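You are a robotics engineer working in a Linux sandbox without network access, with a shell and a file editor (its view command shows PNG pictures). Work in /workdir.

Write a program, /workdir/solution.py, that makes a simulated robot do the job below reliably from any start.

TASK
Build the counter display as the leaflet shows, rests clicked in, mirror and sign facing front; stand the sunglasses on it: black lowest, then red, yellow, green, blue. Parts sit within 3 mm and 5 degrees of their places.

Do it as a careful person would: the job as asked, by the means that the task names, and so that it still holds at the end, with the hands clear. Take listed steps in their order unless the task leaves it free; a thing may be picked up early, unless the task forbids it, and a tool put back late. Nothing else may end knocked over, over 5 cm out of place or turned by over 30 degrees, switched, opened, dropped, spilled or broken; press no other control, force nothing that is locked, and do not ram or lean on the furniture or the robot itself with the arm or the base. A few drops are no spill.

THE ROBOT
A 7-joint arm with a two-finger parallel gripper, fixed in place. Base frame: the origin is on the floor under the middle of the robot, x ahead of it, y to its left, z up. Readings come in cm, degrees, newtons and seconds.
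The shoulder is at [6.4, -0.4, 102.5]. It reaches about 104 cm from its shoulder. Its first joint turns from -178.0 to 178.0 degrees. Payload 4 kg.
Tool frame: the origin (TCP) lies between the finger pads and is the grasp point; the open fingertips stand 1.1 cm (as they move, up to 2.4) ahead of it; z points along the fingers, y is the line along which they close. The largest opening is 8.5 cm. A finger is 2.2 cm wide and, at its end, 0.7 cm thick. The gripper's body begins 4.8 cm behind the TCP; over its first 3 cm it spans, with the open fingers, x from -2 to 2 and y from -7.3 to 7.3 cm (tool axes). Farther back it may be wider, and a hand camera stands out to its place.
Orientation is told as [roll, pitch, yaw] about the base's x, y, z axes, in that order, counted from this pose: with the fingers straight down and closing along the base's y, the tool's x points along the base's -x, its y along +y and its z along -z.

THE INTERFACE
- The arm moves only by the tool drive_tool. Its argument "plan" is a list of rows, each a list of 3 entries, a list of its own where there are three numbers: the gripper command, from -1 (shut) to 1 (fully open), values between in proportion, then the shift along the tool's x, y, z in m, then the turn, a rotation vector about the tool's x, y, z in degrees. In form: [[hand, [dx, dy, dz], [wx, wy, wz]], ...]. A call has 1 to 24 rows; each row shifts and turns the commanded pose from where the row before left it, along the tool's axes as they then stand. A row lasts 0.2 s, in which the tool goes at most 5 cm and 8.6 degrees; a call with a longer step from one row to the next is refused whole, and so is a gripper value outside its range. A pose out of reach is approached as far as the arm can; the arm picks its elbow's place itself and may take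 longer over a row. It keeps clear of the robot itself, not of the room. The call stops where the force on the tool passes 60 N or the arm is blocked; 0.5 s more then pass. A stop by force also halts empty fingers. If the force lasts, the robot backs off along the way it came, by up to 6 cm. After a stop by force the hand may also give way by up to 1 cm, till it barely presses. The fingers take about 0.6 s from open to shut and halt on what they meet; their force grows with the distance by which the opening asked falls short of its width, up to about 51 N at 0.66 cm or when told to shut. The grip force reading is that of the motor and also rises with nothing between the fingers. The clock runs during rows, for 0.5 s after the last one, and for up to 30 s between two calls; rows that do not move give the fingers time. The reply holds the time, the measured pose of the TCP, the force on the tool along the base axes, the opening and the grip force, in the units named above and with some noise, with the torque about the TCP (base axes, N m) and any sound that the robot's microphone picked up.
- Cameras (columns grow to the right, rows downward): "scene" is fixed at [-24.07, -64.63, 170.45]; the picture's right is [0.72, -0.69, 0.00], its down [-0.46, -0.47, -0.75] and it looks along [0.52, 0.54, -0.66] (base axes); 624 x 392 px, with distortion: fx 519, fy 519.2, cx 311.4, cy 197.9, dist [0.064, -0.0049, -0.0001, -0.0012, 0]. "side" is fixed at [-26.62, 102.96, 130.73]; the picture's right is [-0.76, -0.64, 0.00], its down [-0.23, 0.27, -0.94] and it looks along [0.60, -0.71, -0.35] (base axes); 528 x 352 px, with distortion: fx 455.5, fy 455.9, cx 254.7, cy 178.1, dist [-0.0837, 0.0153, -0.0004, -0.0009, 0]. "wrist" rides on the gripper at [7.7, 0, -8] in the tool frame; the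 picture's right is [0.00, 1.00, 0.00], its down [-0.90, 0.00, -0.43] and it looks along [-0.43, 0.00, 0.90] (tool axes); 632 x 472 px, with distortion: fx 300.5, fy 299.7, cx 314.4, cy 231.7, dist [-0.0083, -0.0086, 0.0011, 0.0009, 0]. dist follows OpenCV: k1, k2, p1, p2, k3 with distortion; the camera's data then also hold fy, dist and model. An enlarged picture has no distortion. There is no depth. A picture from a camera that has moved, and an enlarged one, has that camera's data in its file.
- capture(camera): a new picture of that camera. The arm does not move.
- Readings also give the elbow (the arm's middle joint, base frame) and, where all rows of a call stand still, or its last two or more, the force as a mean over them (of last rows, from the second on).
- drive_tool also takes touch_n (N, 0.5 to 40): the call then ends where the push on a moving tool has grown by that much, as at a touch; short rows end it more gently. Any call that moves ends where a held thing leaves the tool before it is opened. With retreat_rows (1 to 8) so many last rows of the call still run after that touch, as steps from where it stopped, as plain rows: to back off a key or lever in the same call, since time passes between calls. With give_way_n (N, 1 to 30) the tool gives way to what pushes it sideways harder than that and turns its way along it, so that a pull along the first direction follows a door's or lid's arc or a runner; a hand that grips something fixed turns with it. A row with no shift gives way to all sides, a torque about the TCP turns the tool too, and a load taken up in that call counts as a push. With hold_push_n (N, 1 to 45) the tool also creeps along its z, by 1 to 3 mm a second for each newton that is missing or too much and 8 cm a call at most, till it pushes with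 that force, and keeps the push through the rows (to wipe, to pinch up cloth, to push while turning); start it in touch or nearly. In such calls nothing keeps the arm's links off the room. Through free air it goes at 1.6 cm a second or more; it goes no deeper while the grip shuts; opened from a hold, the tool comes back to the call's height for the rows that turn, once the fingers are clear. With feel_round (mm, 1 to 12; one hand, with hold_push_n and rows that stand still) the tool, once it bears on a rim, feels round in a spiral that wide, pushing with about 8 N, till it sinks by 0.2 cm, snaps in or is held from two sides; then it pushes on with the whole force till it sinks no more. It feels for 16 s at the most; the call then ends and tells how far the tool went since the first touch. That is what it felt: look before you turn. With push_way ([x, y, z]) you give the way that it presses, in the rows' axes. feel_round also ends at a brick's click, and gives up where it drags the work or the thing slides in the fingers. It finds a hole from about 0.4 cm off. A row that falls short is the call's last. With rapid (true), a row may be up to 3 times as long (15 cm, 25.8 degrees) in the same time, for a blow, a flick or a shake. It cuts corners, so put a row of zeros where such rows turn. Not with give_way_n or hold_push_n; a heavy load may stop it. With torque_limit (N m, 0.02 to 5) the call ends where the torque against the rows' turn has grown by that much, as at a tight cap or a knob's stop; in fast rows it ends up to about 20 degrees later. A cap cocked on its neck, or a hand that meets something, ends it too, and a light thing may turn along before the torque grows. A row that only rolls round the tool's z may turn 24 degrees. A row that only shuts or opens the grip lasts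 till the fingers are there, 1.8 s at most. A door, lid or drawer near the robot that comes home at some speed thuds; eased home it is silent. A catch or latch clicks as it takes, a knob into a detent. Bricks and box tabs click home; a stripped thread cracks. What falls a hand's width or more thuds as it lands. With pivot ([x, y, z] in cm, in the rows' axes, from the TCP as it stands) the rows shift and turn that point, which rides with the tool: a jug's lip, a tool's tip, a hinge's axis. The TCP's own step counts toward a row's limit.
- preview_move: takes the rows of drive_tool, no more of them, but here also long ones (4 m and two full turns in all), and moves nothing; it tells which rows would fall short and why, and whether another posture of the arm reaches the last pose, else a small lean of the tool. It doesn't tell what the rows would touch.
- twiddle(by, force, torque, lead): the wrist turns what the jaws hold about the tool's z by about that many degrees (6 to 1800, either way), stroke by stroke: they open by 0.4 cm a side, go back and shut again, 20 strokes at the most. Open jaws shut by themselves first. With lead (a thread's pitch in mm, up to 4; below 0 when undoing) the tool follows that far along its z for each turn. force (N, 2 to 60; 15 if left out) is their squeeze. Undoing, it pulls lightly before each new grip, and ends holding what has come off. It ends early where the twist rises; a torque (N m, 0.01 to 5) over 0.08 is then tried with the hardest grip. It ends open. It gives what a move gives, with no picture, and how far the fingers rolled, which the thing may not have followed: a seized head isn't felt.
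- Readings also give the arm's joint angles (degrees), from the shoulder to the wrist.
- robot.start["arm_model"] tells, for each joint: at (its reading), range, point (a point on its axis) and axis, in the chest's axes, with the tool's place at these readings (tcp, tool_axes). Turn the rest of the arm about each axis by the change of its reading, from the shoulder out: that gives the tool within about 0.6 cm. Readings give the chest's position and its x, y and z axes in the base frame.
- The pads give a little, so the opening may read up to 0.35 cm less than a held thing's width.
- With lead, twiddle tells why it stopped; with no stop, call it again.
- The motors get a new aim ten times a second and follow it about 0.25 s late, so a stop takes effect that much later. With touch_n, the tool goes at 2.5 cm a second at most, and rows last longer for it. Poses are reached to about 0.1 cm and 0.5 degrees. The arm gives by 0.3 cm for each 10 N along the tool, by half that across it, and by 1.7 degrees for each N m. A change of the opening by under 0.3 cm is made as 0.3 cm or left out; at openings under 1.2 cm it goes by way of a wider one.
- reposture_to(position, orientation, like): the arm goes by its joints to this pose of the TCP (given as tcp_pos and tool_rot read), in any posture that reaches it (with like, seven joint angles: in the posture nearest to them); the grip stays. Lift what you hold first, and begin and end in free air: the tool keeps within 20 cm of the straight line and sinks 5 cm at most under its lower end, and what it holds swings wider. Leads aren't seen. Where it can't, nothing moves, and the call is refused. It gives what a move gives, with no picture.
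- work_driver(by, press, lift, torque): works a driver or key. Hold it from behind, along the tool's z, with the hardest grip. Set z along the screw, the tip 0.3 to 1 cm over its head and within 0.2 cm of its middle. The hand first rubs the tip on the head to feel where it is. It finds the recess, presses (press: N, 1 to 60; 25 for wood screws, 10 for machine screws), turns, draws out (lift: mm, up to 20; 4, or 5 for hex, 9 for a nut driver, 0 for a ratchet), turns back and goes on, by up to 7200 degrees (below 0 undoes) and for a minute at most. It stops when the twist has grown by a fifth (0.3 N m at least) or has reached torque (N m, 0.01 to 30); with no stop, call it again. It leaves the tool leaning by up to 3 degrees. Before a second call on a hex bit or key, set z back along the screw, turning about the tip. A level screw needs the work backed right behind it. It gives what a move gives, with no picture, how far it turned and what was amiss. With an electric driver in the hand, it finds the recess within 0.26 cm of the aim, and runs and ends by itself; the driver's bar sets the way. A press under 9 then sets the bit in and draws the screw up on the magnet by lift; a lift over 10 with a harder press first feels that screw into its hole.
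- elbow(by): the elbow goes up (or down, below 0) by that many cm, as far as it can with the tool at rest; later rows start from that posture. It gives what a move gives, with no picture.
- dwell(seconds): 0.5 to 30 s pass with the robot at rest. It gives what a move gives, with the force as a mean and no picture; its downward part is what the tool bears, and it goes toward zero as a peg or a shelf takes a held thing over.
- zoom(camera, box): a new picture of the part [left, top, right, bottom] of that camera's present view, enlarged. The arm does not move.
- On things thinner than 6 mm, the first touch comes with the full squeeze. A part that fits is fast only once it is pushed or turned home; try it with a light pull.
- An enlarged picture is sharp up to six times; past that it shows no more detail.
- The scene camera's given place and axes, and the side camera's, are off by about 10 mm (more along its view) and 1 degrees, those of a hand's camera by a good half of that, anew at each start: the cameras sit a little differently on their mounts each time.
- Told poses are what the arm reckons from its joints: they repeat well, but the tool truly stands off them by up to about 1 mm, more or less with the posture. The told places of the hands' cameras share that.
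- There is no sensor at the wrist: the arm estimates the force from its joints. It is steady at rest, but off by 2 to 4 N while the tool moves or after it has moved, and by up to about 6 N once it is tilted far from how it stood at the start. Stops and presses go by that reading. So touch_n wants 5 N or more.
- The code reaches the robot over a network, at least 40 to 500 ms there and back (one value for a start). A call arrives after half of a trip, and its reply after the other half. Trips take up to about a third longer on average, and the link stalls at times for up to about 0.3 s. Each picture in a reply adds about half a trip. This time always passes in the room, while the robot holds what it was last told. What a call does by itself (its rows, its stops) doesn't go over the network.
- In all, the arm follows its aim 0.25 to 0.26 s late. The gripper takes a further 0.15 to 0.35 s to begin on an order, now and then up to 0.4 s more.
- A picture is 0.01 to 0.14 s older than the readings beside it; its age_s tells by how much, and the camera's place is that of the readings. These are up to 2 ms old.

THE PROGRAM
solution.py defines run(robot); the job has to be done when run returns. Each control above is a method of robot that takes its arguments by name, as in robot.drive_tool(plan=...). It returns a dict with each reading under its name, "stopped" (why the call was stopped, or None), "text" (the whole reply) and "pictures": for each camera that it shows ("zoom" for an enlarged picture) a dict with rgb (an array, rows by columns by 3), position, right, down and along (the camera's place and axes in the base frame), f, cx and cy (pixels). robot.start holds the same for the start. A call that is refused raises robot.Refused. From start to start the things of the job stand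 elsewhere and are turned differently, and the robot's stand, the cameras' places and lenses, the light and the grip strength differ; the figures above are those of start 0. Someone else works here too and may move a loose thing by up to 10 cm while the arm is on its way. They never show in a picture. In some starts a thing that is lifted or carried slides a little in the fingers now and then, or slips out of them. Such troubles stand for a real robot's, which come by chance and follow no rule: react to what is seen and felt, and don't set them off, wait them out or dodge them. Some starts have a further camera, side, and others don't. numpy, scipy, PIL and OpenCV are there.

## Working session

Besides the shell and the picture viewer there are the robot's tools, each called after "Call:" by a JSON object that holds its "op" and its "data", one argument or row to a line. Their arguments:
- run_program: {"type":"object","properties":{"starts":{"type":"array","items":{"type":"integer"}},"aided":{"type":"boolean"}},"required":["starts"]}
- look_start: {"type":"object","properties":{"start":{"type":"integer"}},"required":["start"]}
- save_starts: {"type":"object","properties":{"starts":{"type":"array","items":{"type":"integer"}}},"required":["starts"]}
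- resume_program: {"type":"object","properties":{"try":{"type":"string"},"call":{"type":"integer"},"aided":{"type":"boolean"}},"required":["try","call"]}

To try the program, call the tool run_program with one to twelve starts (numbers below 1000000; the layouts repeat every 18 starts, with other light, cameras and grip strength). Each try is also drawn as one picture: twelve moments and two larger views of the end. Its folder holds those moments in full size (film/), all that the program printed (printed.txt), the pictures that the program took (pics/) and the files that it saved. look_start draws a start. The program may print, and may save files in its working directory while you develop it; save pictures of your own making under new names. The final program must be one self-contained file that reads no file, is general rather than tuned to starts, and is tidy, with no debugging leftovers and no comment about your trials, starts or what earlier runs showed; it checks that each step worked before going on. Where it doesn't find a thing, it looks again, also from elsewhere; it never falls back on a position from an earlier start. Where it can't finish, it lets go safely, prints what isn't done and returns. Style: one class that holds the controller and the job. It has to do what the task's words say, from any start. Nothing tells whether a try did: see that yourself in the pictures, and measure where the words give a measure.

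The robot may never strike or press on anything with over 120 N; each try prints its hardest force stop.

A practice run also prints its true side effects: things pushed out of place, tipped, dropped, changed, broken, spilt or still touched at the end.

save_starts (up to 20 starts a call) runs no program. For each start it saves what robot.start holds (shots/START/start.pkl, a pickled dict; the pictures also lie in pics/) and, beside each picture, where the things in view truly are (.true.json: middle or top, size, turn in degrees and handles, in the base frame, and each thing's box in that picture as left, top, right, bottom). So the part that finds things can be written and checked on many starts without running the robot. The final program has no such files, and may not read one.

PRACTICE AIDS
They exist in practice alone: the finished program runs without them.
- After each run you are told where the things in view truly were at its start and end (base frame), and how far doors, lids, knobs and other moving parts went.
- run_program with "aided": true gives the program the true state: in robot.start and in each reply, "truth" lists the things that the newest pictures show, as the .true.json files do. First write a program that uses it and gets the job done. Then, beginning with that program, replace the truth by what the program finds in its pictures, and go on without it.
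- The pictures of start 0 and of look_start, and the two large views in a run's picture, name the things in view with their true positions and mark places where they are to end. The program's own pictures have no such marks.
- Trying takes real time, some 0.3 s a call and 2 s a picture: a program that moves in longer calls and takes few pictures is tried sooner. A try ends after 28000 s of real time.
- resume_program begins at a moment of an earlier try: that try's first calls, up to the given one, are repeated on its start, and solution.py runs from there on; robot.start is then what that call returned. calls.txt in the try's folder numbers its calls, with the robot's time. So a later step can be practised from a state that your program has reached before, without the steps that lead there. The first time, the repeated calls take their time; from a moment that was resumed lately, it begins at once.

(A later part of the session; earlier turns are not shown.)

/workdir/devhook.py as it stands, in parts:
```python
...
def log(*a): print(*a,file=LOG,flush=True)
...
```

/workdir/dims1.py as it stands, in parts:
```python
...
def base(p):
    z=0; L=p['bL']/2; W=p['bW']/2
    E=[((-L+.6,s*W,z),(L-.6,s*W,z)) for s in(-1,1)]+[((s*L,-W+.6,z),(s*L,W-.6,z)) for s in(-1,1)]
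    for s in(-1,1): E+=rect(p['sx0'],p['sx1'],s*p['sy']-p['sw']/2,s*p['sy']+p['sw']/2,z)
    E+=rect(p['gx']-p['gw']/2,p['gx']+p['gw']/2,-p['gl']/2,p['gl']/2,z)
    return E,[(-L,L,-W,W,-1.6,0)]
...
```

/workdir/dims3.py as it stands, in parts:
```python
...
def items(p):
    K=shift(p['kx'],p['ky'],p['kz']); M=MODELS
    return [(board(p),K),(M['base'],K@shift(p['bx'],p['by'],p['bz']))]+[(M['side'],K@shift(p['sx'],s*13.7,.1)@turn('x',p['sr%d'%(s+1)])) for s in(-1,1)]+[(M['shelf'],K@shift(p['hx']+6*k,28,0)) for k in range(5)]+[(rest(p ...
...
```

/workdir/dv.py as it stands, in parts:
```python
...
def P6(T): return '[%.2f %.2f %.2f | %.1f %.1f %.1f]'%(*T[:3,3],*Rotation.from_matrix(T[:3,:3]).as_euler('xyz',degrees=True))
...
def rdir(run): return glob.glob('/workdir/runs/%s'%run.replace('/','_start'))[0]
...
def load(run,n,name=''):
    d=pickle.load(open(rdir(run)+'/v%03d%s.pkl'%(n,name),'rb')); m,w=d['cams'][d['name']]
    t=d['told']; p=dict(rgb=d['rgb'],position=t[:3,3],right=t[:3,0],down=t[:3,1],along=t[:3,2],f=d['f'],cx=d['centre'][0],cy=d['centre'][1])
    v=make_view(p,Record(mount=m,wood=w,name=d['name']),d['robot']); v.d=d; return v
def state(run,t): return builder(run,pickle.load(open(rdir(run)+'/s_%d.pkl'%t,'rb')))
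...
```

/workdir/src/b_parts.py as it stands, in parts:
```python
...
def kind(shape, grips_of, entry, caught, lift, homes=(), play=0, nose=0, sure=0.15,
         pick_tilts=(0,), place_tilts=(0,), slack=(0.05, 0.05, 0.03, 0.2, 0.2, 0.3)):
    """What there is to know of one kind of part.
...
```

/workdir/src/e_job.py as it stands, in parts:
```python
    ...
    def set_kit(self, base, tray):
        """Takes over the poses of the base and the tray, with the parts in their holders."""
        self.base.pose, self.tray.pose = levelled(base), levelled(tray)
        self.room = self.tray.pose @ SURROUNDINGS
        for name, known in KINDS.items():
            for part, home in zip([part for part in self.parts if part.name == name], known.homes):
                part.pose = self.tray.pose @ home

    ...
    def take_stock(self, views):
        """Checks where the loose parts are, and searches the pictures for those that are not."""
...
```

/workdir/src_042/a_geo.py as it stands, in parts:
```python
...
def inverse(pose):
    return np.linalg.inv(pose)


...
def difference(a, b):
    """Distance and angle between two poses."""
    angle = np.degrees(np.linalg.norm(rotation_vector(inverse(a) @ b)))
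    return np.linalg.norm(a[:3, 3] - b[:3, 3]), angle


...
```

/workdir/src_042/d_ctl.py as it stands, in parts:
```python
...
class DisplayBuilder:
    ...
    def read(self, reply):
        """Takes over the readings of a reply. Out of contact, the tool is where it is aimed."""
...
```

View /workdir/runs/042_start37/film.png

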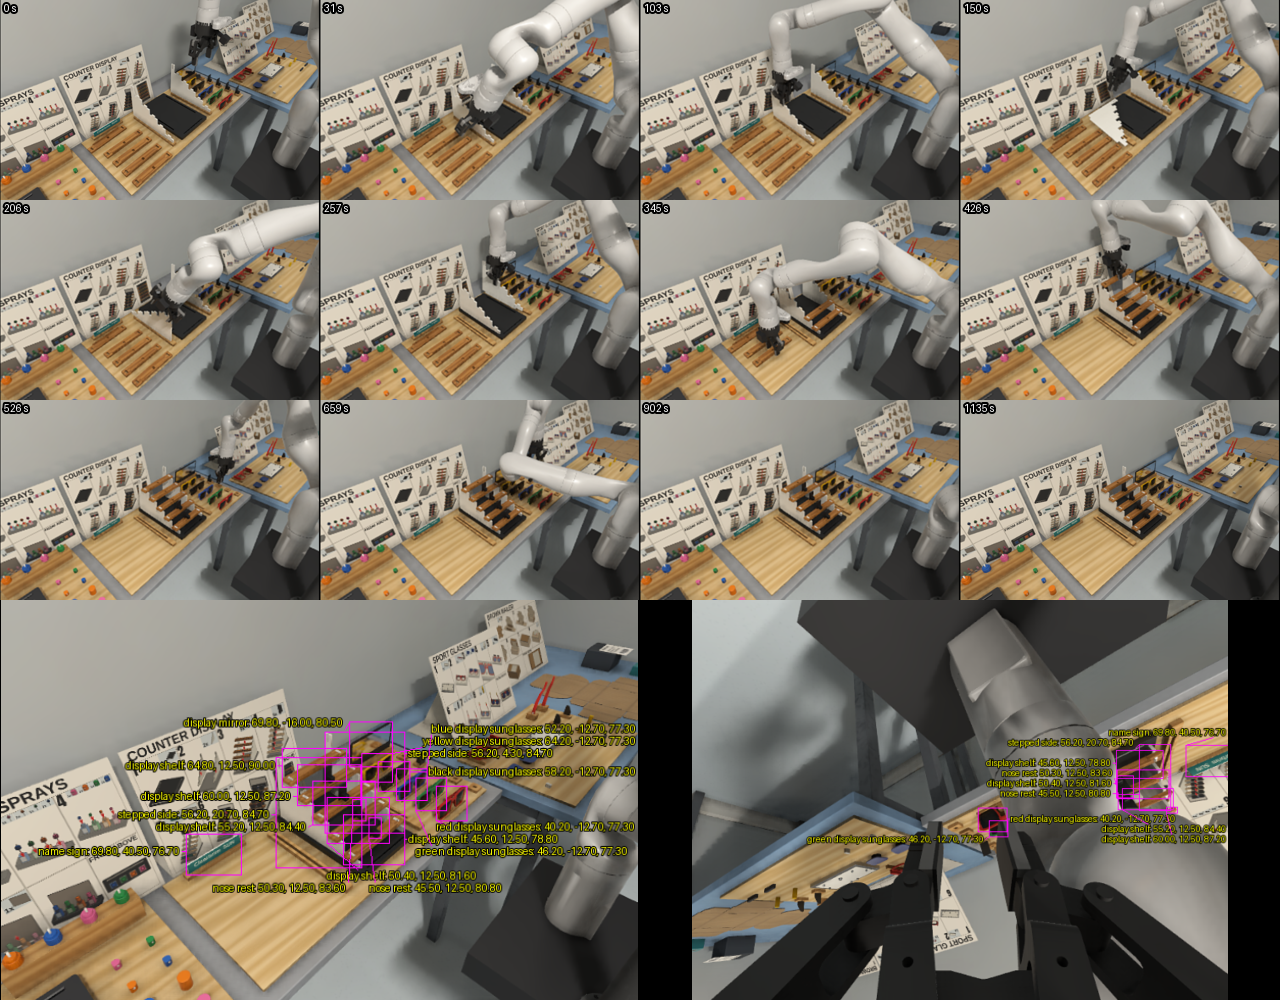

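```bash
cd /workdir && sed -n '355,382p' runs/042_start37/moves.txt | cut -c1-170; cat resume.py; python3 - <<'E'
import pickle
s=pickle.load(open('runs/042_start37/start.pkl','rb'))
for k,v in s['arm_model'].items(): print(k,v)
E
for d in runs/0{29,32,34,37,42}_start*; do n=$(grep -E "^   v[0-9]+ " $d/log.txt | sed 's/.*\[//;s/\].*//' | awk '$6<0' | wc -l); m=$(grep -c "out of reach" $d/log.txt); echo -n "$(basename $d):$n/$m "; done
```

```text
import glob
def rdir(run): return glob.glob('/workdir/runs/%s'%run.replace('/','_start'))[0]
def restore(s,d):
    s.tray.pose,s.base.pose,s.room,s.opening=d['tray'],d['base'],d['room'],d['opening']
    for c in [s.wrist,*s.cameras.values()]:
        if c.name in d['cams']: c.mount,c.wood=d['cams'][c.name]
    s.built={}; s.held=None
    pool,s.parts=s.parts,[]
    for (n,c,pose,place,h),k in zip(d['parts'],d['clicked']):
        p=[q for q in pool if (q.name,q.colour)==(n,c) and all(q is not o for o in s.parts)][0]; s.parts.append(p)
        p.pose,p.place,p.clicked=pose,place,k
        if place: s.built[place]=p; p.sits=True
        if h: s.held=p; p.handled=True; p.pose=inverse(d['tool'])@pose
    return s

def resumed(robot,run,t):
    n=int(run.split('/')[1]); real=robot.start
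    class R:
        start=pickle.load(open(f'/workdir/shots/{n}/start.pkl' if n<18 else rdir(run)+'/start.pkl','rb'))
        def __getattr__(s,k): return getattr(robot,k)
    s=Dev(R()); s.read(real); d=pickle.load(open(rdir(run)+'/s_%d.pkl'%t,'rb')); restore(s,d); s.robot.n=d['call']
    s.cameras={k:c for k,c in s.cameras.items() if k in d['cams']}
    return s
SHOTS=[]
def snap(s,part,label,cams=('side',),margin=3):
    for c in cams:
        v=DisplayBuilder.__mro__[1].look(s,s.outline(part,s.pose_of(part)),margin,s.cameras.get(c))
        im=v.rgb[:,:,::-1].copy(); cv2.putText(im,label,(5,25),0,.8,(0,255,0),2); SHOTS.append(cv2.resize(im,(420,290),interpolation=cv2.INTER_AREA))
    ims=SHOTS+[SHOTS[0]*0]*(-len(SHOTS)%3)
    cv2.imwrite('sheet.png',np.vstack([np.hstack(ims[i:i+3]) for i in range(0,len(ims),3)]))
def guarded(f):
    def run(robot):
        global _run
        _run=f; _devrun(robot)
    return run
_devrun=run
at [-34.14, 23.46, -66.71, 86.07, 21.73, 84.63, 147.13]
range [[-175.0, 175.0], [-126.0, 126.0], [-175.0, 175.0], [2.0, 145.0], [-175.0, 175.0], [-117.0, 117.0], [-175.0, 175.0]]
point [[6.0, 0.0, -12.84], [5.7, -0.44, 0.0], [12.27, -5.67, 19.3], [18.9, -9.86, 38.83], [36.03, 1.9, 37.1], [44.88, 7.64, 36.1], [44.89, 7.6, 19.36]]
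axis [[0.0, 0.0, 1.0], [0.5613, 0.8276, 0.0], [-0.3295, 0.2234, -0.9174], [-0.4755, 0.8001, 0.3657], [-0.8363, -0.5401, 0.0942], [-0.5427, 0.8399, -0.0032], [-0.0013, 0.0029, 1.0]]
slides [False, False, False, False, False, False, False]
tcp [44.91, 7.56, 5.15]
tool_axes [[-1.0, 0.0001, -0.0013], [0.0001, 1.0, -0.0029], [0.0013, -0.0029, -1.0]]
029_start1:2/0 029_start13:0/1 029_start2:0/0 029_start3:0/0 029_start5:2/0 029_start8:0/0 032_start18:0/1 032_start20:2/1 032_start22:0/1 032_start24:0/0 032_start25:0/6 032_start27:38/3 032_start28:0/0 032_start29:0/2 034_start19:2/0 034_start21:0/0 034_start23:2/0 034_start25:0/0 034_start26:0/0 034_start28:0/0 034_start30:0/0 034_start31:0/0 034_start32:0/1 034_start33:11/13 034_start34:0/0 034_start35:0/8 037_start0:0/7 037_start12:0/2 037_start3:71/90 037_start6:0/0 042_start37:77/81 042_start38:0/0 042_start39:0/0 042_start40:0/1 042_start41:2/0 042_start42:0/0 042_start43:0/1 042_start44:0/0 042_start45:38/3 042_start46:0/0 042_start47:0/0 042_start48:0/0 
```

```bash
cd /workdir && for s in 38 39; do echo == $s; grep -v "far s" runs/042_start$s/log.txt | grep -E "MOVE|seen|picked|stock|search|STOCK|!" | awk '/MOVE t(2[6-9]|3|4[0-4])[0-9]+ /{f=1} /MOVE.*rest 0/{f=0} f' | cut -c1-150 | head -48; done
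```

```text
== 38
MOVE t261 c121 shelf 2 from [2.48 28.00 0.07 | 0.0 0.0 0.0] grip 3.0 [0.   0.   0.15] dir [ 0.  0. -1.] cam [-0. -1.  0.] tilts 0 0 cost 0.0 
   seen shelf True 0.85/0.84 243 [0.02 0.03 -0.03 | -0.0 0.0 -0.1] 
   seen shelf True 0.85/0.82 208 [-0.02 -0.00 -0.01 | 0.0 0.0 -0.1] 
   picked True w 3.0 F [-1.1 -1.3 -1.4]
MOVE t302 c146 shelf 3 from [8.46 28.00 0.12 | -0.1 -0.0 -0.1] grip 3.0 [0.   0.   0.15] dir [ 0.  0. -1.] cam [-0. -1.  0.] tilts 0 0 cost 0.0 
   seen shelf True 0.80/0.77 243 [0.04 0.05 -0.04 | -0.1 0.0 0.0] 
   seen shelf True 0.83/0.76 209 [-0.01 -0.02 -0.03 | 0.0 0.0 -0.1] 
   picked True w 3.0 F [ 1.7 -0.4 -2. ]
MOVE t344 c172 shelf 4 from [-3.65 28.00 0.35 | 0.0 9.7 0.0] grip 3.0 [0.   0.   0.15] dir [ 0.  0. -1.] cam [-0. -1.  0.] tilts 0 0 cost 1.0 
   seen shelf False 0.74/0.34 243 [0.00 0.05 -0.04 | -0.1 -0.0 -0.2] 
   picked False w 4.65 F [ 0.2 -2.1  0.2]
STOCK True 3 v39
MOVE t362 c181 shelf 4 from [-3.61 28.00 0.18 | -0.1 9.7 -0.1] grip 0.26 [-1.37  0.    0.98] dir [ 0.  0. -1.] cam [-0. -1.  0.] tilts 0 0 cost 19.0 s
   seen shelf True 0.78/0.60 272 [-0.12 0.02 -0.03 | -0.3 -0.2 0.1] 
   seen shelf True 0.77/0.74 295 [-0.02 0.02 0.04 | -0.1 -0.1 0.1] 
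   picked False w 1.4 F [ 0.8 -2.2 -2.2]
STOCK True 3 v44
MOVE t401 c197 shelf 4 from [-3.29 28.03 0.13 | -0.5 9.2 0.5] grip 0.26 [-1.37  0.    0.98] dir [ 0.  0. -1.] cam [0. 1. 0.] tilts 0 0 cost 19.0 stage
   seen shelf True 0.79/0.46 320 [0.08 -0.01 0.02 | 0.5 -0.4 -1.7] 
   seen shelf True 0.81/0.61 298 [0.01 -0.00 0.04 | 0.3 -0.2 0.0] 
   picked False w 1.4 F [-0.2 -0.4 -0.2]
  stock not glasses False 0.60/0.52 17 [0.26 0.01 0.02 | 0.1 0.0 -1.3] 
  stock not glasses False 0.63/0.56 18 [0.19 0.01 0.01 | 0.1 0.0 -1.3] 
  search glasses blue  v49 33s [-6.58 -30.36 0.79 | 82.7 -72.3 94.0]  hunch[-6.58 -30.36 0.79 | 82.7 -72.3 94.0]
STOCK True 3 v49
  stock shelf  [-2.48 28.03 1.08 | 179.9 8.4 -2.5] 
  stock glasses blue [-6.58 -30.36 0.79 | 82.7 -72.3 94.0] 
  search glasses blue close v52 108s None  hunch[-4.56 -25.82 -0.35 | 8.2 -30.5 176.6]
STOCK True 9 v58
  stock shelf  [-2.57 28.05 0.16 | -0.1 8.3 -2.7] 
  stock glasses blue [-3.30 -25.21 -0.03 | 0.0 4.0 -0.3] 
MOVE t561 c238 shelf 4 from [-2.57 28.05 0.16 | -0.1 8.3 -2.7] grip 0.26 [-1.37  0.    1.17] dir [ 0.   -0.17 -0.98] cam [-0. -1.  0.] tilts 0 0 cost 
   seen shelf True 0.79/0.68 275 [-0.07 0.01 -0.04 | -0.3 -0.2 0.1] 
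   seen shelf True 0.78/0.73 264 [-0.03 0.03 0.03 | -0.1 -0.0 0.0] 
   picked True w 0.28 F [ 0.1 -0.2 -1.1]
STOCK True 3 v65
MOVE t623 c265 shelf 4 from [-16.10 23.97 0.02 | -0.0 0.0 51.1] grip 3.0 [0.   0.   0.15] dir [ 0.  0. -1.] cam [0. 1. 0.] tilts 0 0 cost 0.0 
   seen shelf True 0.85/0.79 240 [-0.00 -0.04 -0.01 | -0.0 0.0 -0.0] 
   seen shelf True 0.85/0.80 211 [-0.00 0.03 -0.02 | 0.0 0.0 0.1] 
   picked True w 3.0 F [-1.  -0.4 -1.4]
== 39
MOVE t271 c168 shelf 4 from [-9.61 27.99 0.16 | -0.1 14.0 -0.0] grip 0.26 [-1.37  0.    0.98] dir [ 0.  0. -1.] cam [-0. -1.  0.] tilts 0 0 cost 19.0 
   seen shelf True 0.55/0.47 274 [-0.08 0.02 -0.03 | -0.3 -0.2 0.1] 
   seen shelf True 0.64/0.53 229 [-0.01 0.00 0.02 | -0.3 -0.1 0.1] 
   picked False w 1.4 F [-3.6 -0.1 -0.6]
STOCK True 3 v40
MOVE t305 c184 shelf 4 from [-9.67 27.98 0.08 | -0.4 13.3 0.1] grip 0.26 [-1.37  0.    0.98] dir [ 0.  0. -1.] cam [0. 1. 0.] tilts 0 0 cost 19.0 stag
   seen shelf True 0.66/0.51 323 [-0.30 -0.07 -0.08 | 0.3 -0.2 -0.2] 
   seen shelf True 0.62/0.41 289 [0.01 -0.01 0.01 | 0.1 -0.2 0.2] 
   picked False w 1.4 F [-4.6 -0.2 -1.2]
STOCK True 3 v45
MOVE t340 c199 shelf 4 from [-9.51 27.98 0.05 | -0.1 12.7 0.4] grip 0.26 [-1.37  0.    1.17] dir [ 0.    0.17 -0.98] cam [-0. -1. -0.] tilts 0 0 cost 
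   seen shelf True 0.54/0.47 267 [0.10 0.00 0.03 | 0.1 -0.1 -1.2] 
   seen shelf True 0.64/0.55 257 [0.00 -0.02 0.02 | -0.3 -0.1 -0.2] 
   picked False w 1.4 F [-2.8  0.1 -0.7]
STOCK True 3 v50
MOVE t377 c214 shelf 4 from [-9.49 27.96 0.01 | -0.4 12.2 -1.8] grip 0.26 [-1.37  0.    1.17] dir [ 0.    0.17 -0.98] cam [0. 1. 0.] tilts 0 0 cost 19
   seen shelf True 0.65/0.55 330 [-0.30 -0.08 -0.06 | 0.2 -0.2 -0.2] 
   seen shelf True 0.61/0.54 273 [-0.02 -0.02 0.04 | 0.2 -0.2 -0.2] 
   ! t401.4 [49.82, 45.14, 78.67] [-4.6, -0.8, -0.7] w 0.0 ['stopped in row 2: the held thing left the tool; the commanded pose is now t']
   picked False w 1.4 F [-5.3  0.6 -0.6]
  stock not shelf False 0.14/0.04 577 [0.11 -0.04 0.03 | -0.4 -0.0 178.1] 
  search shelf   v55 13s [-6.52 27.46 -0.02 | 0.0 -0.1 -9.8]  
STOCK True 3 v55
  stock shelf  [-6.52 27.46 -0.02 | 0.0 -0.1 -9.8] 
MOVE t414 c231 shelf 4 from [-6.52 27.46 -0.02 | 0.0 -0.1 -9.8] grip 3.0 [0.   0.   0.15] dir [ 0.  0. -1.] cam [-0. -1.  0.] tilts 0 0 cost 0.4 
   seen shelf True 0.77/0.74 245 [0.11 -0.00 -0.01 | 0.1 0.0 0.1] 
   seen shelf True 0.80/0.78 205 [0.00 -0.01 -0.01 | 0.0 0.0 -0.1] 
   picked True w 3.01 F [-4.1 -0.3 -1.2]
```

```bash
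cd /workdir && for s in 37 38 39 40 41 42 43 44 45 46 47 48; do echo "== $s $(grep -m5 '  search shelf' runs/042_start$s/log.txt | sed 's/.*v[0-9]* //; s/hunch.*/H/' | tr '\n' ' ')"; done | cut -c1-260; for s in 37 38 39 40 41 42 43 44 45 46 47 48; do grep -H "stock not" runs/042_start$s/log.txt | cut -c10-120 | head -6; done
```

```text
== 37 142s [-15.44 27.91 0.18 | -0.1 -0.7 0.0]   142s [-9.50 27.91 0.08 | 0.0 -0.0 0.0]   142s [-3.50 27.92 0.12 | 0.0 0.0 -0.0]   142s [9.76 31.00 0.11 | -0.0 -0.0 -177.4]   142s [2.49 27.91 0.10 | 0.0 0.0 0.0]   
== 38 132s [-15.48 28.00 0.08 | -0.0 -0.0 0.0]   132s [-9.52 27.98 0.06 | -0.0 -0.0 0.1]   132s [-3.65 28.00 0.35 | 0.0 9.7 0.0]   132s [2.48 28.00 0.07 | 0.0 0.0 0.0]   132s [8.46 28.00 0.12 | -0.1 -0.0 -0.1]   
== 39 238s [-15.43 28.01 0.13 | -0.4 -1.6 0.2]  H 238s [-9.61 27.99 0.16 | -0.1 14.0 -0.0]   238s [-3.51 28.00 0.02 | -0.0 -0.0 0.1]   238s [2.46 28.00 0.05 | -0.0 0.0 -0.1]   238s [8.49 28.00 0.00 | 0.0 -0.1 -0.0]   
== 40 141s [-15.51 28.03 0.02 | -0.0 -0.0 0.1]   141s [-9.53 28.02 0.00 | -0.0 -0.0 0.1]   141s [-3.64 28.01 0.24 | -0.0 9.7 0.1]   141s [2.49 28.02 -0.02 | 0.0 0.0 -0.0]   141s [8.50 28.03 -0.01 | -0.1 -0.1 -0.1]   
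== 41 120s [-15.51 27.99 0.03 | -0.0 -0.0 0.0]   120s [-9.53 27.99 -0.01 | 0.1 -0.0 0.1]   120s [-3.52 27.99 0.04 | -0.0 0.1 -0.0]   120s [2.49 27.99 -0.01 | 0.0 -0.0 -0.0]   120s [8.49 28.00 -0.02 | -0.0 -0.1 -0.0]   
== 42 204s [-15.55 28.06 0.01 | -0.0 0.0 0.0]  H 204s [-9.55 28.05 0.04 | -0.0 0.0 -0.0]   204s [-3.52 28.06 0.03 | 0.0 0.0 -0.0]   204s [2.46 28.06 0.03 | -0.0 -0.0 -0.0]   204s [8.51 28.05 -0.01 | 0.0 -0.1 0.0]   
== 43 155s [-9.53 28.07 -0.21 | -0.4 -4.1 0.2]   155s [-3.64 28.09 0.02 | -0.3 7.8 0.1]   155s [-15.93 30.28 -0.12 | 0.0 0.0 178.8]   155s [9.56 28.59 -0.01 | -0.2 3.6 0.4]   155s [3.60 30.20 -0.00 | -0.5 6.1 -2.9]   
== 44 154s [-18.04 26.58 -0.13 | -0.3 -25.3 0.5]   154s [-10.60 25.28 0.23 | -0.2 5.3 168.7]   154s [-3.51 27.99 0.08 | 0.0 0.0 0.0]   154s [2.48 27.98 0.05 | -0.0 0.0 0.0]   154s [8.48 27.98 0.05 | -0.0 -0.1 -0.1]   
== 45 134s [-15.48 27.99 0.10 | -0.1 0.0 0.1]   134s [-9.51 27.99 0.03 | 0.0 -0.0 0.0]   134s [-4.31 25.59 0.08 | 0.0 0.0 3.0]   134s [2.49 27.99 0.05 | 0.0 0.0 -0.0]   134s [8.49 27.99 0.03 | -0.0 -0.0 0.0]   
== 46 128s [-9.50 27.95 0.01 | 0.0 -0.0 0.1]   128s [-3.50 27.96 0.06 | 0.0 0.1 0.0]   128s [2.50 27.95 0.01 | 0.0 0.0 0.0]   128s [-16.59 22.19 0.03 | 0.1 0.0 176.3]   128s [8.49 27.95 0.01 | -0.0 -0.1 -0.0]   
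== 47 195s [-9.49 27.93 0.04 | -0.0 -0.0 0.1]  H 195s [-15.47 27.95 0.04 | 0.0 -0.0 0.0]   195s [-3.62 27.95 0.31 | 0.1 9.8 0.0]   195s [2.50 27.94 0.03 | 0.0 0.0 0.0]   195s [7.89 33.93 0.05 | -0.0 0.1 -178.8]   
== 48 129s [-15.49 27.99 -0.01 | -0.0 -0.0 0.0]   129s [-9.53 27.99 -0.03 | 0.0 -0.0 0.1]   129s [-3.62 27.99 0.21 | -0.0 8.7 -0.0]   129s [2.50 27.99 -0.00 | -0.0 0.0 0.0]   129s [8.49 27.99 0.02 | -0.1 -0.1 -0.1]   
start37/log.txt:  stock not rest False 0.09/0.07 100 [-0.01 -0.05 -0.00 | 0.0 -0.0 -0.3] 
start37/log.txt:  stock not glasses False 0.19/0.11 401 [0.04 0.08 0.02 | 0.0 -0.2 -0.3] 
start37/log.txt:  stock not glasses False 0.17/0.10 379 [0.02 0.07 0.02 | 0.0 0.0 -0.3] 
start37/log.txt:  stock not glasses False 0.16/0.09 415 [0.01 0.06 0.01 | 0.0 -0.1 -0.1] 
start37/log.txt:  stock not glasses False 0.16/0.10 414 [0.01 0.10 0.00 | 0.0 0.0 -0.3] 
start37/log.txt:  stock not glasses False 0.17/0.11 420 [0.01 0.07 0.00 | 0.0 -0.2 -0.0] 
start38/log.txt:  stock not rest False 0.05/0.04 94 [-0.03 -0.10 0.00 | 0.0 -0.0 -0.2] 
start38/log.txt:  stock not glasses False 0.19/0.09 397 [-0.01 0.00 0.00 | 0.0 -0.1 -0.3] 
start38/log.txt:  stock not glasses False 0.16/0.08 371 [-0.03 -0.01 -0.00 | 0.0 -0.1 -0.3] 
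start38/log.txt:  stock not glasses False 0.15/0.08 416 [-0.02 -0.00 -0.01 | 0.0 -0.1 -0.2] 
start38/log.txt:  stock not glasses False 0.15/0.10 406 [-0.01 -0.00 -0.01 | 0.0 -0.0 -0.4] 
start38/log.txt:  stock not glasses False 0.16/0.11 420 [0.00 -0.03 0.00 | 0.0 -0.1 -0.2] 
start39/log.txt:  stock not glasses False 0.16/0.08 382 [-0.02 -0.00 0.00 | 0.0 -0.3 -0.2] 
start39/log.txt:  stock not glasses False 0.15/0.08 372 [-0.04 -0.04 -0.00 | 0.0 -0.0 -0.4] 
start39/log.txt:  stock not glasses False 0.14/0.07 404 [-0.04 -0.04 -0.01 | -0.0 -0.1 0.0] 
start39/log.txt:  stock not glasses False 0.12/0.08 405 [-0.02 -0.02 -0.01 | 0.0 -0.0 -0.3] 
start39/log.txt:  stock not glasses False 0.13/0.09 414 [0.01 -0.07 0.01 | 0.0 -0.1 -0.1] 
start39/log.txt:  stock not shelf False 0.14/0.04 577 [0.11 -0.04 0.03 | -0.4 -0.0 178.1] 
start40/log.txt:  stock not rest False 0.19/0.17 78 [-0.29 0.15 -0.00 | -0.0 -0.0 -0.0] 
start40/log.txt:  stock not glasses False 0.19/0.11 366 [0.03 -0.00 0.01 | 0.0 -0.3 -0.4] 
start40/log.txt:  stock not glasses False 0.17/0.08 382 [-0.01 -0.00 0.00 | 0.0 0.0 -0.1] 
start40/log.txt:  stock not glasses False 0.17/0.09 409 [-0.00 -0.01 -0.00 | 0.0 -0.0 -0.2] 
start40/log.txt:  stock not glasses False 0.16/0.10 409 [0.01 0.01 -0.01 | 0.0 -0.0 -0.2] 
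start40/log.txt:  stock not glasses False 0.17/0.11 418 [0.03 -0.04 0.00 | 0.0 -0.1 -0.2] 
start41/log.txt:  stock not rest False 0.07/0.05 94 [-0.05 0.10 0.00 | -0.0 0.0 0.2] 
start41/log.txt:  stock not glasses False 0.18/0.09 410 [0.00 0.03 0.02 | 0.0 -0.0 -0.3] 
start41/log.txt:  stock not glasses False 0.16/0.07 380 [-0.01 -0.01 0.01 | 0.0 -0.1 -0.4] 
start41/log.txt:  stock not glasses False 0.15/0.08 422 [-0.02 -0.01 -0.00 | 0.0 -0.1 -0.1] 
start41/log.txt:  stock not glasses False 0.14/0.09 421 [-0.01 0.01 -0.01 | 0.0 -0.1 -0.3] 
start41/log.txt:  stock not glasses False 0.15/0.10 427 [-0.01 -0.01 0.00 | 0.0 -0.1 -0.1] 
start42/log.txt:  stock not glasses False 0.17/0.10 366 [-0.01 -0.05 0.01 | 0.0 -0.2 -0.2] 
start42/log.txt:  stock not glasses False 0.16/0.08 381 [-0.02 -0.05 0.01 | 0.0 -0.0 -0.1] 
start42/log.txt:  stock not glasses False 0.16/0.09 408 [-0.02 -0.06 0.01 | 0.0 -0.2 -0.2] 
start42/log.txt:  stock not glasses False 0.16/0.09 405 [-0.02 -0.05 -0.00 | 0.0 -0.1 -0.3] 
start42/log.txt:  stock not glasses False 0.15/0.10 418 [0.01 -0.07 0.01 | 0.0 0.0 -0.1] 
start43/log.txt:  stock not glasses False 0.19/0.09 364 [-0.00 -0.04 0.01 | 0.0 -0.2 -0.2] 
start43/log.txt:  stock not glasses False 0.17/0.08 348 [-0.02 -0.06 0.00 | 0.0 -0.0 -0.2] 
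start43/log.txt:  stock not glasses False 0.15/0.07 383 [-0.02 -0.03 -0.01 | 0.0 0.1 -0.0] 
start43/log.txt:  stock not glasses False 0.15/0.10 386 [0.02 0.01 -0.01 | 0.0 -0.0 -0.2] 
start43/log.txt:  stock not glasses False 0.15/0.11 385 [-0.01 -0.01 -0.01 | 0.0 -0.1 0.1] 
start44/log.txt:  stock not glasses False 0.20/0.09 397 [0.01 0.01 0.01 | 0.0 -0.3 -0.3] 
start44/log.txt:  stock not glasses False 0.17/0.08 375 [-0.02 -0.01 0.00 | 0.0 -0.1 -0.2] 
start44/log.txt:  stock not glasses False 0.16/0.08 415 [-0.01 -0.01 -0.00 | 0.0 -0.2 -0.2] 
start44/log.txt:  stock not glasses False 0.15/0.09 409 [-0.01 0.00 -0.00 | 0.0 0.0 -0.3] 
start44/log.txt:  stock not glasses False 0.16/0.10 424 [0.01 -0.03 0.00 | 0.0 -0.1 -0.3] 
start45/log.txt:  stock not rest False 0.10/0.06 97 [0.26 0.21 0.00 | -0.0 -0.0 0.0] 
start45/log.txt:  stock not glasses False 0.17/0.09 395 [0.00 0.01 0.02 | 0.0 -0.1 -0.4] 
start45/log.txt:  stock not glasses False 0.16/0.09 369 [-0.02 -0.01 0.01 | 0.0 -0.1 -0.5] 
start45/log.txt:  stock not glasses False 0.16/0.09 414 [-0.03 -0.01 -0.00 | 0.0 -0.1 -0.2] 
start45/log.txt:  stock not glasses False 0.15/0.10 403 [-0.01 0.01 -0.00 | 0.0 -0.1 -0.4] 
start45/log.txt:  stock not glasses False 0.15/0.10 416 [-0.00 0.00 0.00 | 0.0 -0.1 -0.1] 
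start46/log.txt:  stock not glasses False 0.18/0.09 406 [0.02 -0.00 0.01 | 0.0 -0.3 -0.2] 
start46/log.txt:  stock not glasses False 0.16/0.08 378 [-0.01 0.00 0.00 | 0.0 -0.1 -0.3] 
start46/log.txt:  stock not glasses False 0.15/0.08 419 [-0.00 -0.01 -0.01 | 0.0 -0.1 -0.2] 
start46/log.txt:  stock not glasses False 0.15/0.10 418 [0.01 0.03 -0.01 | 0.0 -0.0 -0.3] 
start46/log.txt:  stock not glasses False 0.15/0.10 423 [0.00 0.00 -0.00 | 0.0 -0.1 0.1] 
start47/log.txt:  stock not rest False 0.06/0.04 77 [0.12 -0.02 -0.00 | 0.0 0.0 0.3] 
start47/log.txt:  stock not glasses False 0.18/0.09 405 [0.00 0.06 0.01 | 0.0 0.1 -0.2] 
start47/log.txt:  stock not glasses False 0.16/0.08 387 [0.01 0.04 0.00 | 0.0 0.0 -0.3] 
start47/log.txt:  stock not glasses False 0.15/0.07 427 [-0.00 0.05 -0.00 | 0.0 -0.0 -0.0] 
start47/log.txt:  stock not glasses False 0.15/0.09 432 [0.00 0.07 -0.01 | 0.0 -0.0 -0.3] 
start47/log.txt:  stock not glasses False 0.15/0.10 432 [0.02 0.02 0.01 | 0.0 -0.1 -0.2] 
start48/log.txt:  stock not glasses False 0.19/0.10 404 [-0.01 0.05 0.01 | 0.0 0.1 -0.3] 
start48/log.txt:  stock not glasses False 0.16/0.09 378 [-0.01 0.01 0.01 | 0.0 -0.1 -0.4] 
start48/log.txt:  stock not glasses False 0.16/0.08 419 [-0.02 0.00 -0.00 | 0.0 -0.0 -0.1] 
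start48/log.txt:  stock not glasses False 0.15/0.09 421 [-0.00 0.03 0.00 | 0.0 0.0 -0.4] 
start48/log.txt:  stock not glasses False 0.16/0.10 424 [0.02 -0.00 0.01 | 0.0 -0.2 -0.2] 
```

```bash
cd /workdir && cat dv.py; cat t21.py; sed -n '356,383p' runs/042_start37/moves.txt | cut -c1-170; ls runs/042_start37 | head -8; for s in 39 43 44; do echo == $s; tail -32 runs/042_start$s/log.txt | grep -E "seated|disp" | cut -c1-120; done
```

```text
"""dev helpers"""
import pickle,sys,json,glob
exec(''.join(open('/workdir/src/'+f).read() for f in ('a_geo.py','b_parts.py','c_vis.py','d_ctl.py','e_job.py')))
np.set_printoptions(precision=2,suppress=True,linewidth=170)
MODELS={k:v.shape for k,v in KINDS.items()}
MID=[(50.1,7.5),(55,12.5),(50,2.5),(60,17.5),(50,12.5),(60,12.5),(60,22.5),(45,17.5),(60,7.5),(60,12.5),(55,12.5),(50,2.5),(50,2.5),(65,7.5),(50,12.5),(55,12.5),(60,12.5),(60,17.5)]
def P6(T): return '[%.2f %.2f %.2f | %.1f %.1f %.1f]'%(*T[:3,3],*Rotation.from_matrix(T[:3,:3]).as_euler('xyz',degrees=True))
def sheet(ims,cols,scale=1,out='/workdir/v/a.png'):
    ims=[cv2.resize(i,(int(632*scale),int(472*scale)),interpolation=cv2.INTER_AREA) for i in ims]
    ims+=[ims[0]*0]*(-len(ims)%cols)
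    cv2.imwrite(out,np.vstack([np.hstack(ims[i:i+cols]) for i in range(0,len(ims),cols)]))
def rdir(run): return glob.glob('/workdir/runs/%s'%run.replace('/','_start'))[0]
def restore(s,d):
    s.tray.pose,s.base.pose,s.room,s.opening=d['tray'],d['base'],d['room'],d['opening']
    for c in [s.wrist,*s.cameras.values()]:
        if c.name in d['cams']: c.mount,c.wood=d['cams'][c.name]
    s.built={}; s.held=None
    pool,s.parts=s.parts,[]
    for (n,c,pose,place,h),k in zip(d['parts'],d['clicked']):
        p=[q for q in pool if (q.name,q.colour)==(n,c) and all(q is not o for o in s.parts)][0]; s.parts.append(p)
        p.pose,p.place,p.clicked=pose,place,k
        if place: s.built[place]=p
        p.handled=pose is None
        if h: s.held=p; p.pose=inverse(d['tool'])@pose
    return s
def builder(run,d):
    n=int(run.split('/')[1]); f=f'/workdir/shots/{n}/start.pkl'
    s=DisplayBuilder(Record(start=pickle.load(open(f if glob.glob(f) else '/workdir/shots/0/start.pkl','rb')))); s.tool=s.aim=d['tool']; s.width=d['width']
    return restore(s,d)
def load(run,n,name=''):
    d=pickle.load(open(rdir(run)+'/v%03d%s.pkl'%(n,name),'rb')); m,w=d['cams'][d['name']]
    t=d['told']; p=dict(rgb=d['rgb'],position=t[:3,3],right=t[:3,0],down=t[:3,1],along=t[:3,2],f=d['f'],cx=d['centre'][0],cy=d['centre'][1])
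    v=make_view(p,Record(mount=m,wood=w,name=d['name']),d['robot']); v.d=d; return v
def state(run,t): return builder(run,pickle.load(open(rdir(run)+'/s_%d.pkl'%t,'rb')))
def draw(v,s,things=None,im=None,col=(255,0,255)):
    im=v.rgb[:,:,::-1].copy() if im is None else im
    for t in things or s.things(s.tray):
        P,_=edge_samples(v,t.shape,s.pose_of(t),s.solids(),4)
        for q in project(v,apply(s.pose_of(t),P))[0]: cv2.circle(im,tuple(int(round(a*16)) for a in q),9,col,-1,cv2.LINE_AA,4)
    return im
def show(items,cols=3,scale=.75,over=False):
    ims=[]
    for run,n,name in items:
        v=load(run,n,name); im=draw(v,builder(run,v.d)) if over else v.rgb[:,:,::-1].copy()
        cv2.putText(im,'%s %d%s'%(run,n,name),(5,22),0,.7,(0,255,0),2); ims.append(im)
    sheet(ims,cols,scale)
def nominal(n):
    s=DisplayBuilder(Record(start=pickle.load(open(f'/workdir/shots/{n}/start.pkl','rb'))))
    K=shift(MID[n][0]+.25,MID[n][1],74.92); s.set_kit(K,K)
    for p,i in zip([p for p in s.parts if p.name=='glasses'],(3,0,4,1,2)): p.pose=K@p.kind.homes[i]
    for i,p in enumerate(p for p in s.parts if p.name=='shelf'): p.pose=K@shift(-15.5+6*i,28,0)
    return s
def weights(v,s,p,pose):
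    im=cv2.resize(v.rgb[:,:,::-1].copy(),None,fx=1,fy=1)
    for it in gather([v],[p.shape],pose,s.solids(p),.1):
        for q,w in zip(it.pixels,edge_pull(it,pose,.02)[2]): cv2.circle(im,tuple(int(round(a*16)) for a in q),20,(0,int(255*w),int(255*(1-w))),-1,cv2.LINE_AA,4)
    return im
exec(open('/workdir/t17.py').read().split("if 't17'")[0])
import re,multiprocessing as mp
def cases(runs):
    out=[]
    for run in runs:
        armed=None
        for l in open(rdir(run)+'/log.txt'):
            m=re.match(r'DROP c\d+ (\w+)',l)
            if m: armed=m.group(1)
            m=re.match(r'STOCK \w+ (\d+) v(\d+)',l)
            if m and armed: out.append((run,int(m.group(2)),int(m.group(1)),armed)); armed=None
    return out
def one(c):
    run,n,k,name=c; V=[load(run,i) for i in range(n-k+1,n+1)]; s=builder(run,V[-1].d)
    for v in V: v.camera=s.wrist; v.pose=v.told@s.wrist.mount
    for p in s.parts:
        if p.place is None and p.pose is not None and p.name!=name and p.name in('sign','mirror') and difference(p.pose,s.tray.pose@p.kind.homes[0])[0]>1: p.pose=None
    s.parts=[p for p in s.parts if p.pose is not None or p.name==name]
    lost=[p for p in s.parts if p.pose is None]; t=time.time(); s.take_stock(V); o=''
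    for p in lost:
        if p.pose is None: o+=' none'; continue
        q=inverse(s.tray.pose)@p.pose; f=s.sighting(V,p,p.pose,(.1,.1,.1,1,1,1),.2)
        o+=' %s t%.0f %.2f/%.2f %s'%(q[:3,3].round(1),np.degrees(np.arccos(q[2,2])),f.support,f.weakest,truth(s,p,sum([v.d['truth'] for v in V],[])))
        cv2.imwrite('v/c_%s_%d.png'%(run.replace('/','_'),n),np.hstack([draw(v,s,[p]) for v in V[:3]]))
    return '%s %d %s %.0fs%s'%(run,n,name,time.time()-t,o)
if __name__=='__main__':
    C=cases(open('/workdir/dropruns.txt').read().split())+[('032/18',35,3,'shelf'),('029/3',86,3,'glasses'),('037/6',32,3,'side')]
    if sys.argv[1:]: C=[c for c in C if c[3] in sys.argv[1:] or '%s:%d'%c[:2] in sys.argv[1:]]
    with mp.Pool(2) as P:
        for r in P.imap(one,sorted(C,key=lambda c:c[3])): print(r,flush=True)
calls.txt
film
film.png
log.txt
moves.txt
pics
printed.txt
s_1017.pkl
== 39
   disp True 0.22 2105 [0.02 -0.01 0.01 | 0.0 0.0 -0.0]
   disp True 0.22 2314 [-0.00 -0.00 -0.01 | 0.0 0.0 0.0]
   seated True 0.56/0.42 837 [0.05 -0.03 0.06 | -0.2 2.1 0.2] 
   disp True 0.35 2666 [-0.08 0.08 0.08 | 0.0 0.0 -0.1]
   seated True 0.72/0.57 164 [0.08 0.10 -0.22 | 0.1 -0.0 -0.1] 
   seated True 0.55/0.51 491 [0.10 -0.07 0.05 | -0.1 0.9 0.1] 
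   seated True 0.51/0.13 452 [0.19 0.05 -0.13 | 0.2 0.6 0.3] 
   seated False 0.56/0.20 494 [0.23 -0.14 -0.15 | -0.5 -0.5 0.5] 
   disp True 0.64 3327 [-0.03 -0.00 -0.04 | 0.0 0.0 0.0]
   seated True 0.61/0.41 878 [0.18 -0.07 0.03 | 0.1 0.2 0.1] 
   seated False 0.56/0.37 513 [0.20 -0.15 -0.12 | -0.3 0.4 -0.1] 
   disp True 0.29 4044 [-0.00 -0.00 -0.00 | 0.0 0.0 0.0]
   seated True 0.59/0.42 859 [0.02 -0.03 0.04 | -0.2 1.8 -0.8] 
   seated True 0.55/0.36 562 [0.02 0.04 0.18 | -0.3 1.9 -0.3] 
   seated True 0.51/0.41 610 [0.00 -0.02 0.21 | 0.1 1.9 0.5] 
== 43
   disp True 0.67 2167 [0.02 0.01 0.05 | 0.0 0.0 -0.0]
   disp True 0.68 2197 [0.02 -0.01 0.00 | 0.0 0.0 0.0]
   disp True 0.67 2390 [-0.04 -0.02 -0.02 | 0.0 0.0 -0.0]
   seated True 0.61/0.43 797 [0.03 0.08 0.06 | -0.3 2.3 0.7] 
   disp True 0.66 2785 [0.06 0.13 -0.01 | 0.0 0.0 0.0]
   seated False 0.81/0.66 171 [-0.07 -0.14 0.82 | -0.2 -0.1 0.0] 
   disp True 0.66 2368 [0.01 -0.10 -0.02 | 0.0 0.0 -0.1]
   seated True 0.79/0.74 293 [0.06 -0.05 -0.00 | -0.0 -0.1 0.1] 
   seated True 0.61/0.54 483 [-0.01 0.12 0.10 | 0.4 -0.1 0.3] 
   seated True 0.55/0.21 451 [0.05 0.21 -0.20 | 1.2 0.2 -1.5] 
   seated True 0.65/0.33 502 [0.04 0.06 -0.03 | -0.3 2.0 0.5] 
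   seated True 0.67/0.41 540 [0.07 0.10 0.09 | 0.3 1.5 -0.0] 
   seated True 0.63/0.47 565 [0.02 0.01 0.12 | -0.2 1.4 0.4] 
   seated True 0.59/0.46 605 [-0.05 0.19 0.14 | 0.0 1.7 1.1] 
== 44
   disp True 0.66 2103 [-0.11 -0.03 -0.05 | 0.0 0.0 0.0]
   disp True 0.65 2111 [0.05 0.04 0.03 | 0.0 0.0 -0.0]
   disp True 0.65 2318 [-0.06 -0.03 -0.02 | 0.0 0.0 -0.1]
   seated True 0.60/0.46 919 [0.04 0.03 0.05 | 0.1 1.8 0.6] 
   disp True 0.66 2510 [0.06 -0.01 0.03 | 0.0 0.0 0.1]
   seated False 0.76/0.68 173 [0.06 0.02 1.10 | 0.1 -0.3 -0.2] 
   disp True 0.68 2031 [-0.01 -0.01 -0.07 | 0.0 0.0 -0.1]
   seated True 0.81/0.77 314 [0.04 0.01 -0.01 | 0.1 0.2 -0.0] 
   seated True 0.69/0.66 467 [0.05 0.03 0.14 | -0.1 -0.1 -0.1] 
   seated True 0.65/0.39 405 [0.23 0.04 0.00 | 0.2 -0.0 0.1] 
   seated True 0.64/0.50 451 [0.04 -0.05 -0.06 | -0.8 1.9 0.3] 
   seated True 0.70/0.49 477 [0.22 -0.02 0.04 | -0.4 -0.4 0.3] 
   seated True 0.63/0.41 515 [-0.06 -0.02 0.04 | -0.0 2.8 0.6] 
   seated True 0.62/0.51 567 [0.00 0.09 0.19 | -0.4 1.9 0.3] 
```

```bash
cd /workdir && export OMP_NUM_THREADS=1 && cat > t27.py <<'E'
import time,multiprocessing as mp
exec(open('/workdir/dv.py').read())
def first_state(run): return state(run,min(int(f.split('_')[-1][:-4]) for f in glob.glob(rdir(run)+'/s_*.pkl')))
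def prep(run):
    s=first_state(run); n=int([l for l in open(rdir(run)+'/log.txt') if l.startswith('STOCK')][0].split('v')[-1])
    V=[load(run,i) for i in range(n-5,n+1)]
    for v in V: v.camera=s.wrist; v.pose=v.told@s.wrist.mount
    for p in s.parts: p.pose=None
    s.set_kit(s.base.pose,s.tray.pose)
    return s,V
def F(f): return '%.2f/%.2f/%d'%(f.support,f.weakest,f.count)
def one(run):
    s,V=prep(run); out=[]; imp=s.improved
    def improved(views,part,found):
        r=imp(views,part,found)
        if r is not found: out.append('   %s %s -> %s %s %s'%(part.name,F(found),F(r),P6(inverse(s.tray.pose)@found.pose),P6(inverse(s.tray.pose)@r.pose)))
        return r
    if 'v' in sys.argv: s.improved=improved
    t=time.time(); s.take_stock(V); o=''
    for p in s.parts:
        if p.pose is None: o+=' NONE '+p.name; continue
        q=inverse(s.tray.pose)@p.pose
        if all(difference(q,h)[0]>.7 for h in p.kind.homes): o+=' %s(%.1f %.1f %.1f t%.0f%s)'%(p.name[:2],*q[:3,3],np.degrees(np.arccos(q[2,2])),'H' if p.hunch is not None else '')
    return '\n'.join(['%s %.0fs%s'%(run,time.time()-t,o)]+out)
if __name__=='__main__':
    with mp.Pool(2) as P:
        for r in P.imap(one,[a if '/' in a else '042/'+a for a in sys.argv[1:] if a!='v']): print(r,flush=True)
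E
timeout 560 python3 t27.py v 38 39 43 44; grep -n "def search" -A32 src_036/e_job.py
```

```text
042/38 26s sh(-15.5 28.0 0.1 t0) sh(-9.5 28.0 0.1 t0) sh(-3.6 28.0 0.4 t10) sh(2.5 28.0 0.1 t0) sh(8.5 28.0 0.1 t0) re(7.9 -35.3 1.9 t126)
   shelf 0.73/0.61/400 -> 0.79/0.69/406 [-3.50 28.00 0.09 | 0.0 -0.0 0.1] [-3.65 28.00 0.35 | 0.0 9.7 0.0]
042/39 43s sh(-15.4 28.0 0.1 t2H) sh(-9.6 28.0 0.2 t14) sh(-3.5 28.0 0.0 t0) sh(2.5 28.0 0.1 t0) sh(8.5 28.0 0.0 t0)
   shelf 0.62/0.56/369 -> 0.61/0.55/434 [-9.63 27.98 0.23 | -0.3 -19.1 -179.9] [-9.61 27.99 0.16 | -0.1 14.0 -0.0]
042/43 25s sh(-9.5 28.1 -0.2 t4) sh(-3.6 28.1 0.0 t8) sh(-15.9 30.3 -0.1 t0) sh(9.6 28.6 -0.0 t4) sh(3.6 30.2 -0.0 t6)
   shelf 0.82/0.77/380 -> 0.79/0.75/465 [3.69 30.20 -0.12 | -0.0 -0.0 -2.9] [3.60 30.20 -0.00 | -0.5 6.1 -2.9]
   shelf 0.77/0.75/381 -> 0.74/0.73/466 [9.60 28.60 -0.08 | -0.1 -0.1 0.5] [9.56 28.59 -0.01 | -0.2 3.6 0.4]
   shelf 0.76/0.64/325 -> 0.80/0.69/368 [-3.54 28.08 -0.07 | -0.0 -0.0 0.1] [-3.64 28.09 0.02 | -0.3 7.8 0.1]
   shelf 0.73/0.67/319 -> 0.75/0.68/338 [-9.60 28.07 -0.10 | -0.0 -0.0 0.1] [-9.53 28.07 -0.21 | -0.4 -4.1 0.2]
042/44 22s sh(-18.0 26.6 -0.1 t25) sh(-10.6 25.3 0.2 t5) sh(-3.5 28.0 0.1 t0) sh(2.5 28.0 0.1 t0) sh(8.5 28.0 0.1 t0)
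   shelf 0.69/0.59/383 -> 0.72/0.61/417 [-10.70 25.29 0.05 | 0.0 0.0 168.8] [-10.60 25.28 0.23 | -0.2 5.3 168.7]
   shelf 0.71/0.68/279 -> 0.79/0.76/343 [-18.10 26.57 -0.08 | 0.0 0.0 0.4] [-18.04 26.58 -0.13 | -0.3 -25.3 0.5]
217:    def search(self, views, missing):
218-        """Looks for parts of one sort that lie flat on the tray or the base, and then for those that lean."""
219-        part, shape, guesses, tried = missing[0], missing[0].shape, [], np.zeros((0, 4, 4))
220-        for floor, below in ((self.tray.pose, [self.tray]), (self.base.pose @ BASE_SEAT, [self.tray, self.base])):
221-            standing = self.solids(*below)[len(self.room):]
222-            finds = [self.sighting(views, part, guess, (0.6, 0.6, 0.08, 0.3, 0.3, 8), 0.6)
223-                     for stance in part.kind.stances
224-                     for guess in flat_guesses(views, floor, shape, stance, standing, len(missing) + 3)]
225-            if self.adopt(views, missing, [found for found in finds if found.support > 0.6]):
226-                return
227-            guesses += [found.pose for found in finds if found.support > 0.25]
228-        for _ in range(4):
229-            slanting = loose_guess(views, self.tray.pose, shape, np.concatenate([self.solids(), tried]))
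230-            tried = np.concatenate([tried, grown(slanting @ shape.solids, 0.5)])
231-            guesses += [pose @ about(centre_of(shape), turn("y", roll))
232-                        for pose in flipped(shape, slanting) for roll in (0, -25, 25)]
233-            if self.adopt(views, missing, [self.sighting(views, part, guess, (0.6, 0.6, 0.6, 6, 6, 6), 0.8)
234-                                           for guess in guesses]):
235-                return
236-            guesses = []
237-
238-    def credible(self, views, part, found):
239-        """Tells whether a fit shows a part that isn't known yet."""
240-        others = [other.pose @ other.shape.solids for other in self.things(self.tray, self.base, self.held)
241-                  if other.place is None or other.name == part.name]
242-        filled = filling(views, part.shape, found.pose, self.solids(self.tray)[len(self.room):])
243-        return (filled > 0.45 and self.borne_out(part, found, max(1.2 - filled, 0.45))
244-                and clearance((found.pose @ part.shape.solids)[None], np.concatenate(others + [self.room]))[0] > -0.4)
245-
246-    def adopt(self, views, missing, finds):
247-        """Takes the best finds for the missing parts, and tells whether none is missing any more. The
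248-        sign has the same outline all ways round, so it is taken to have turned as little as it can."""
249-        for found in sorted(finds, key=evidence, reverse=True):
```

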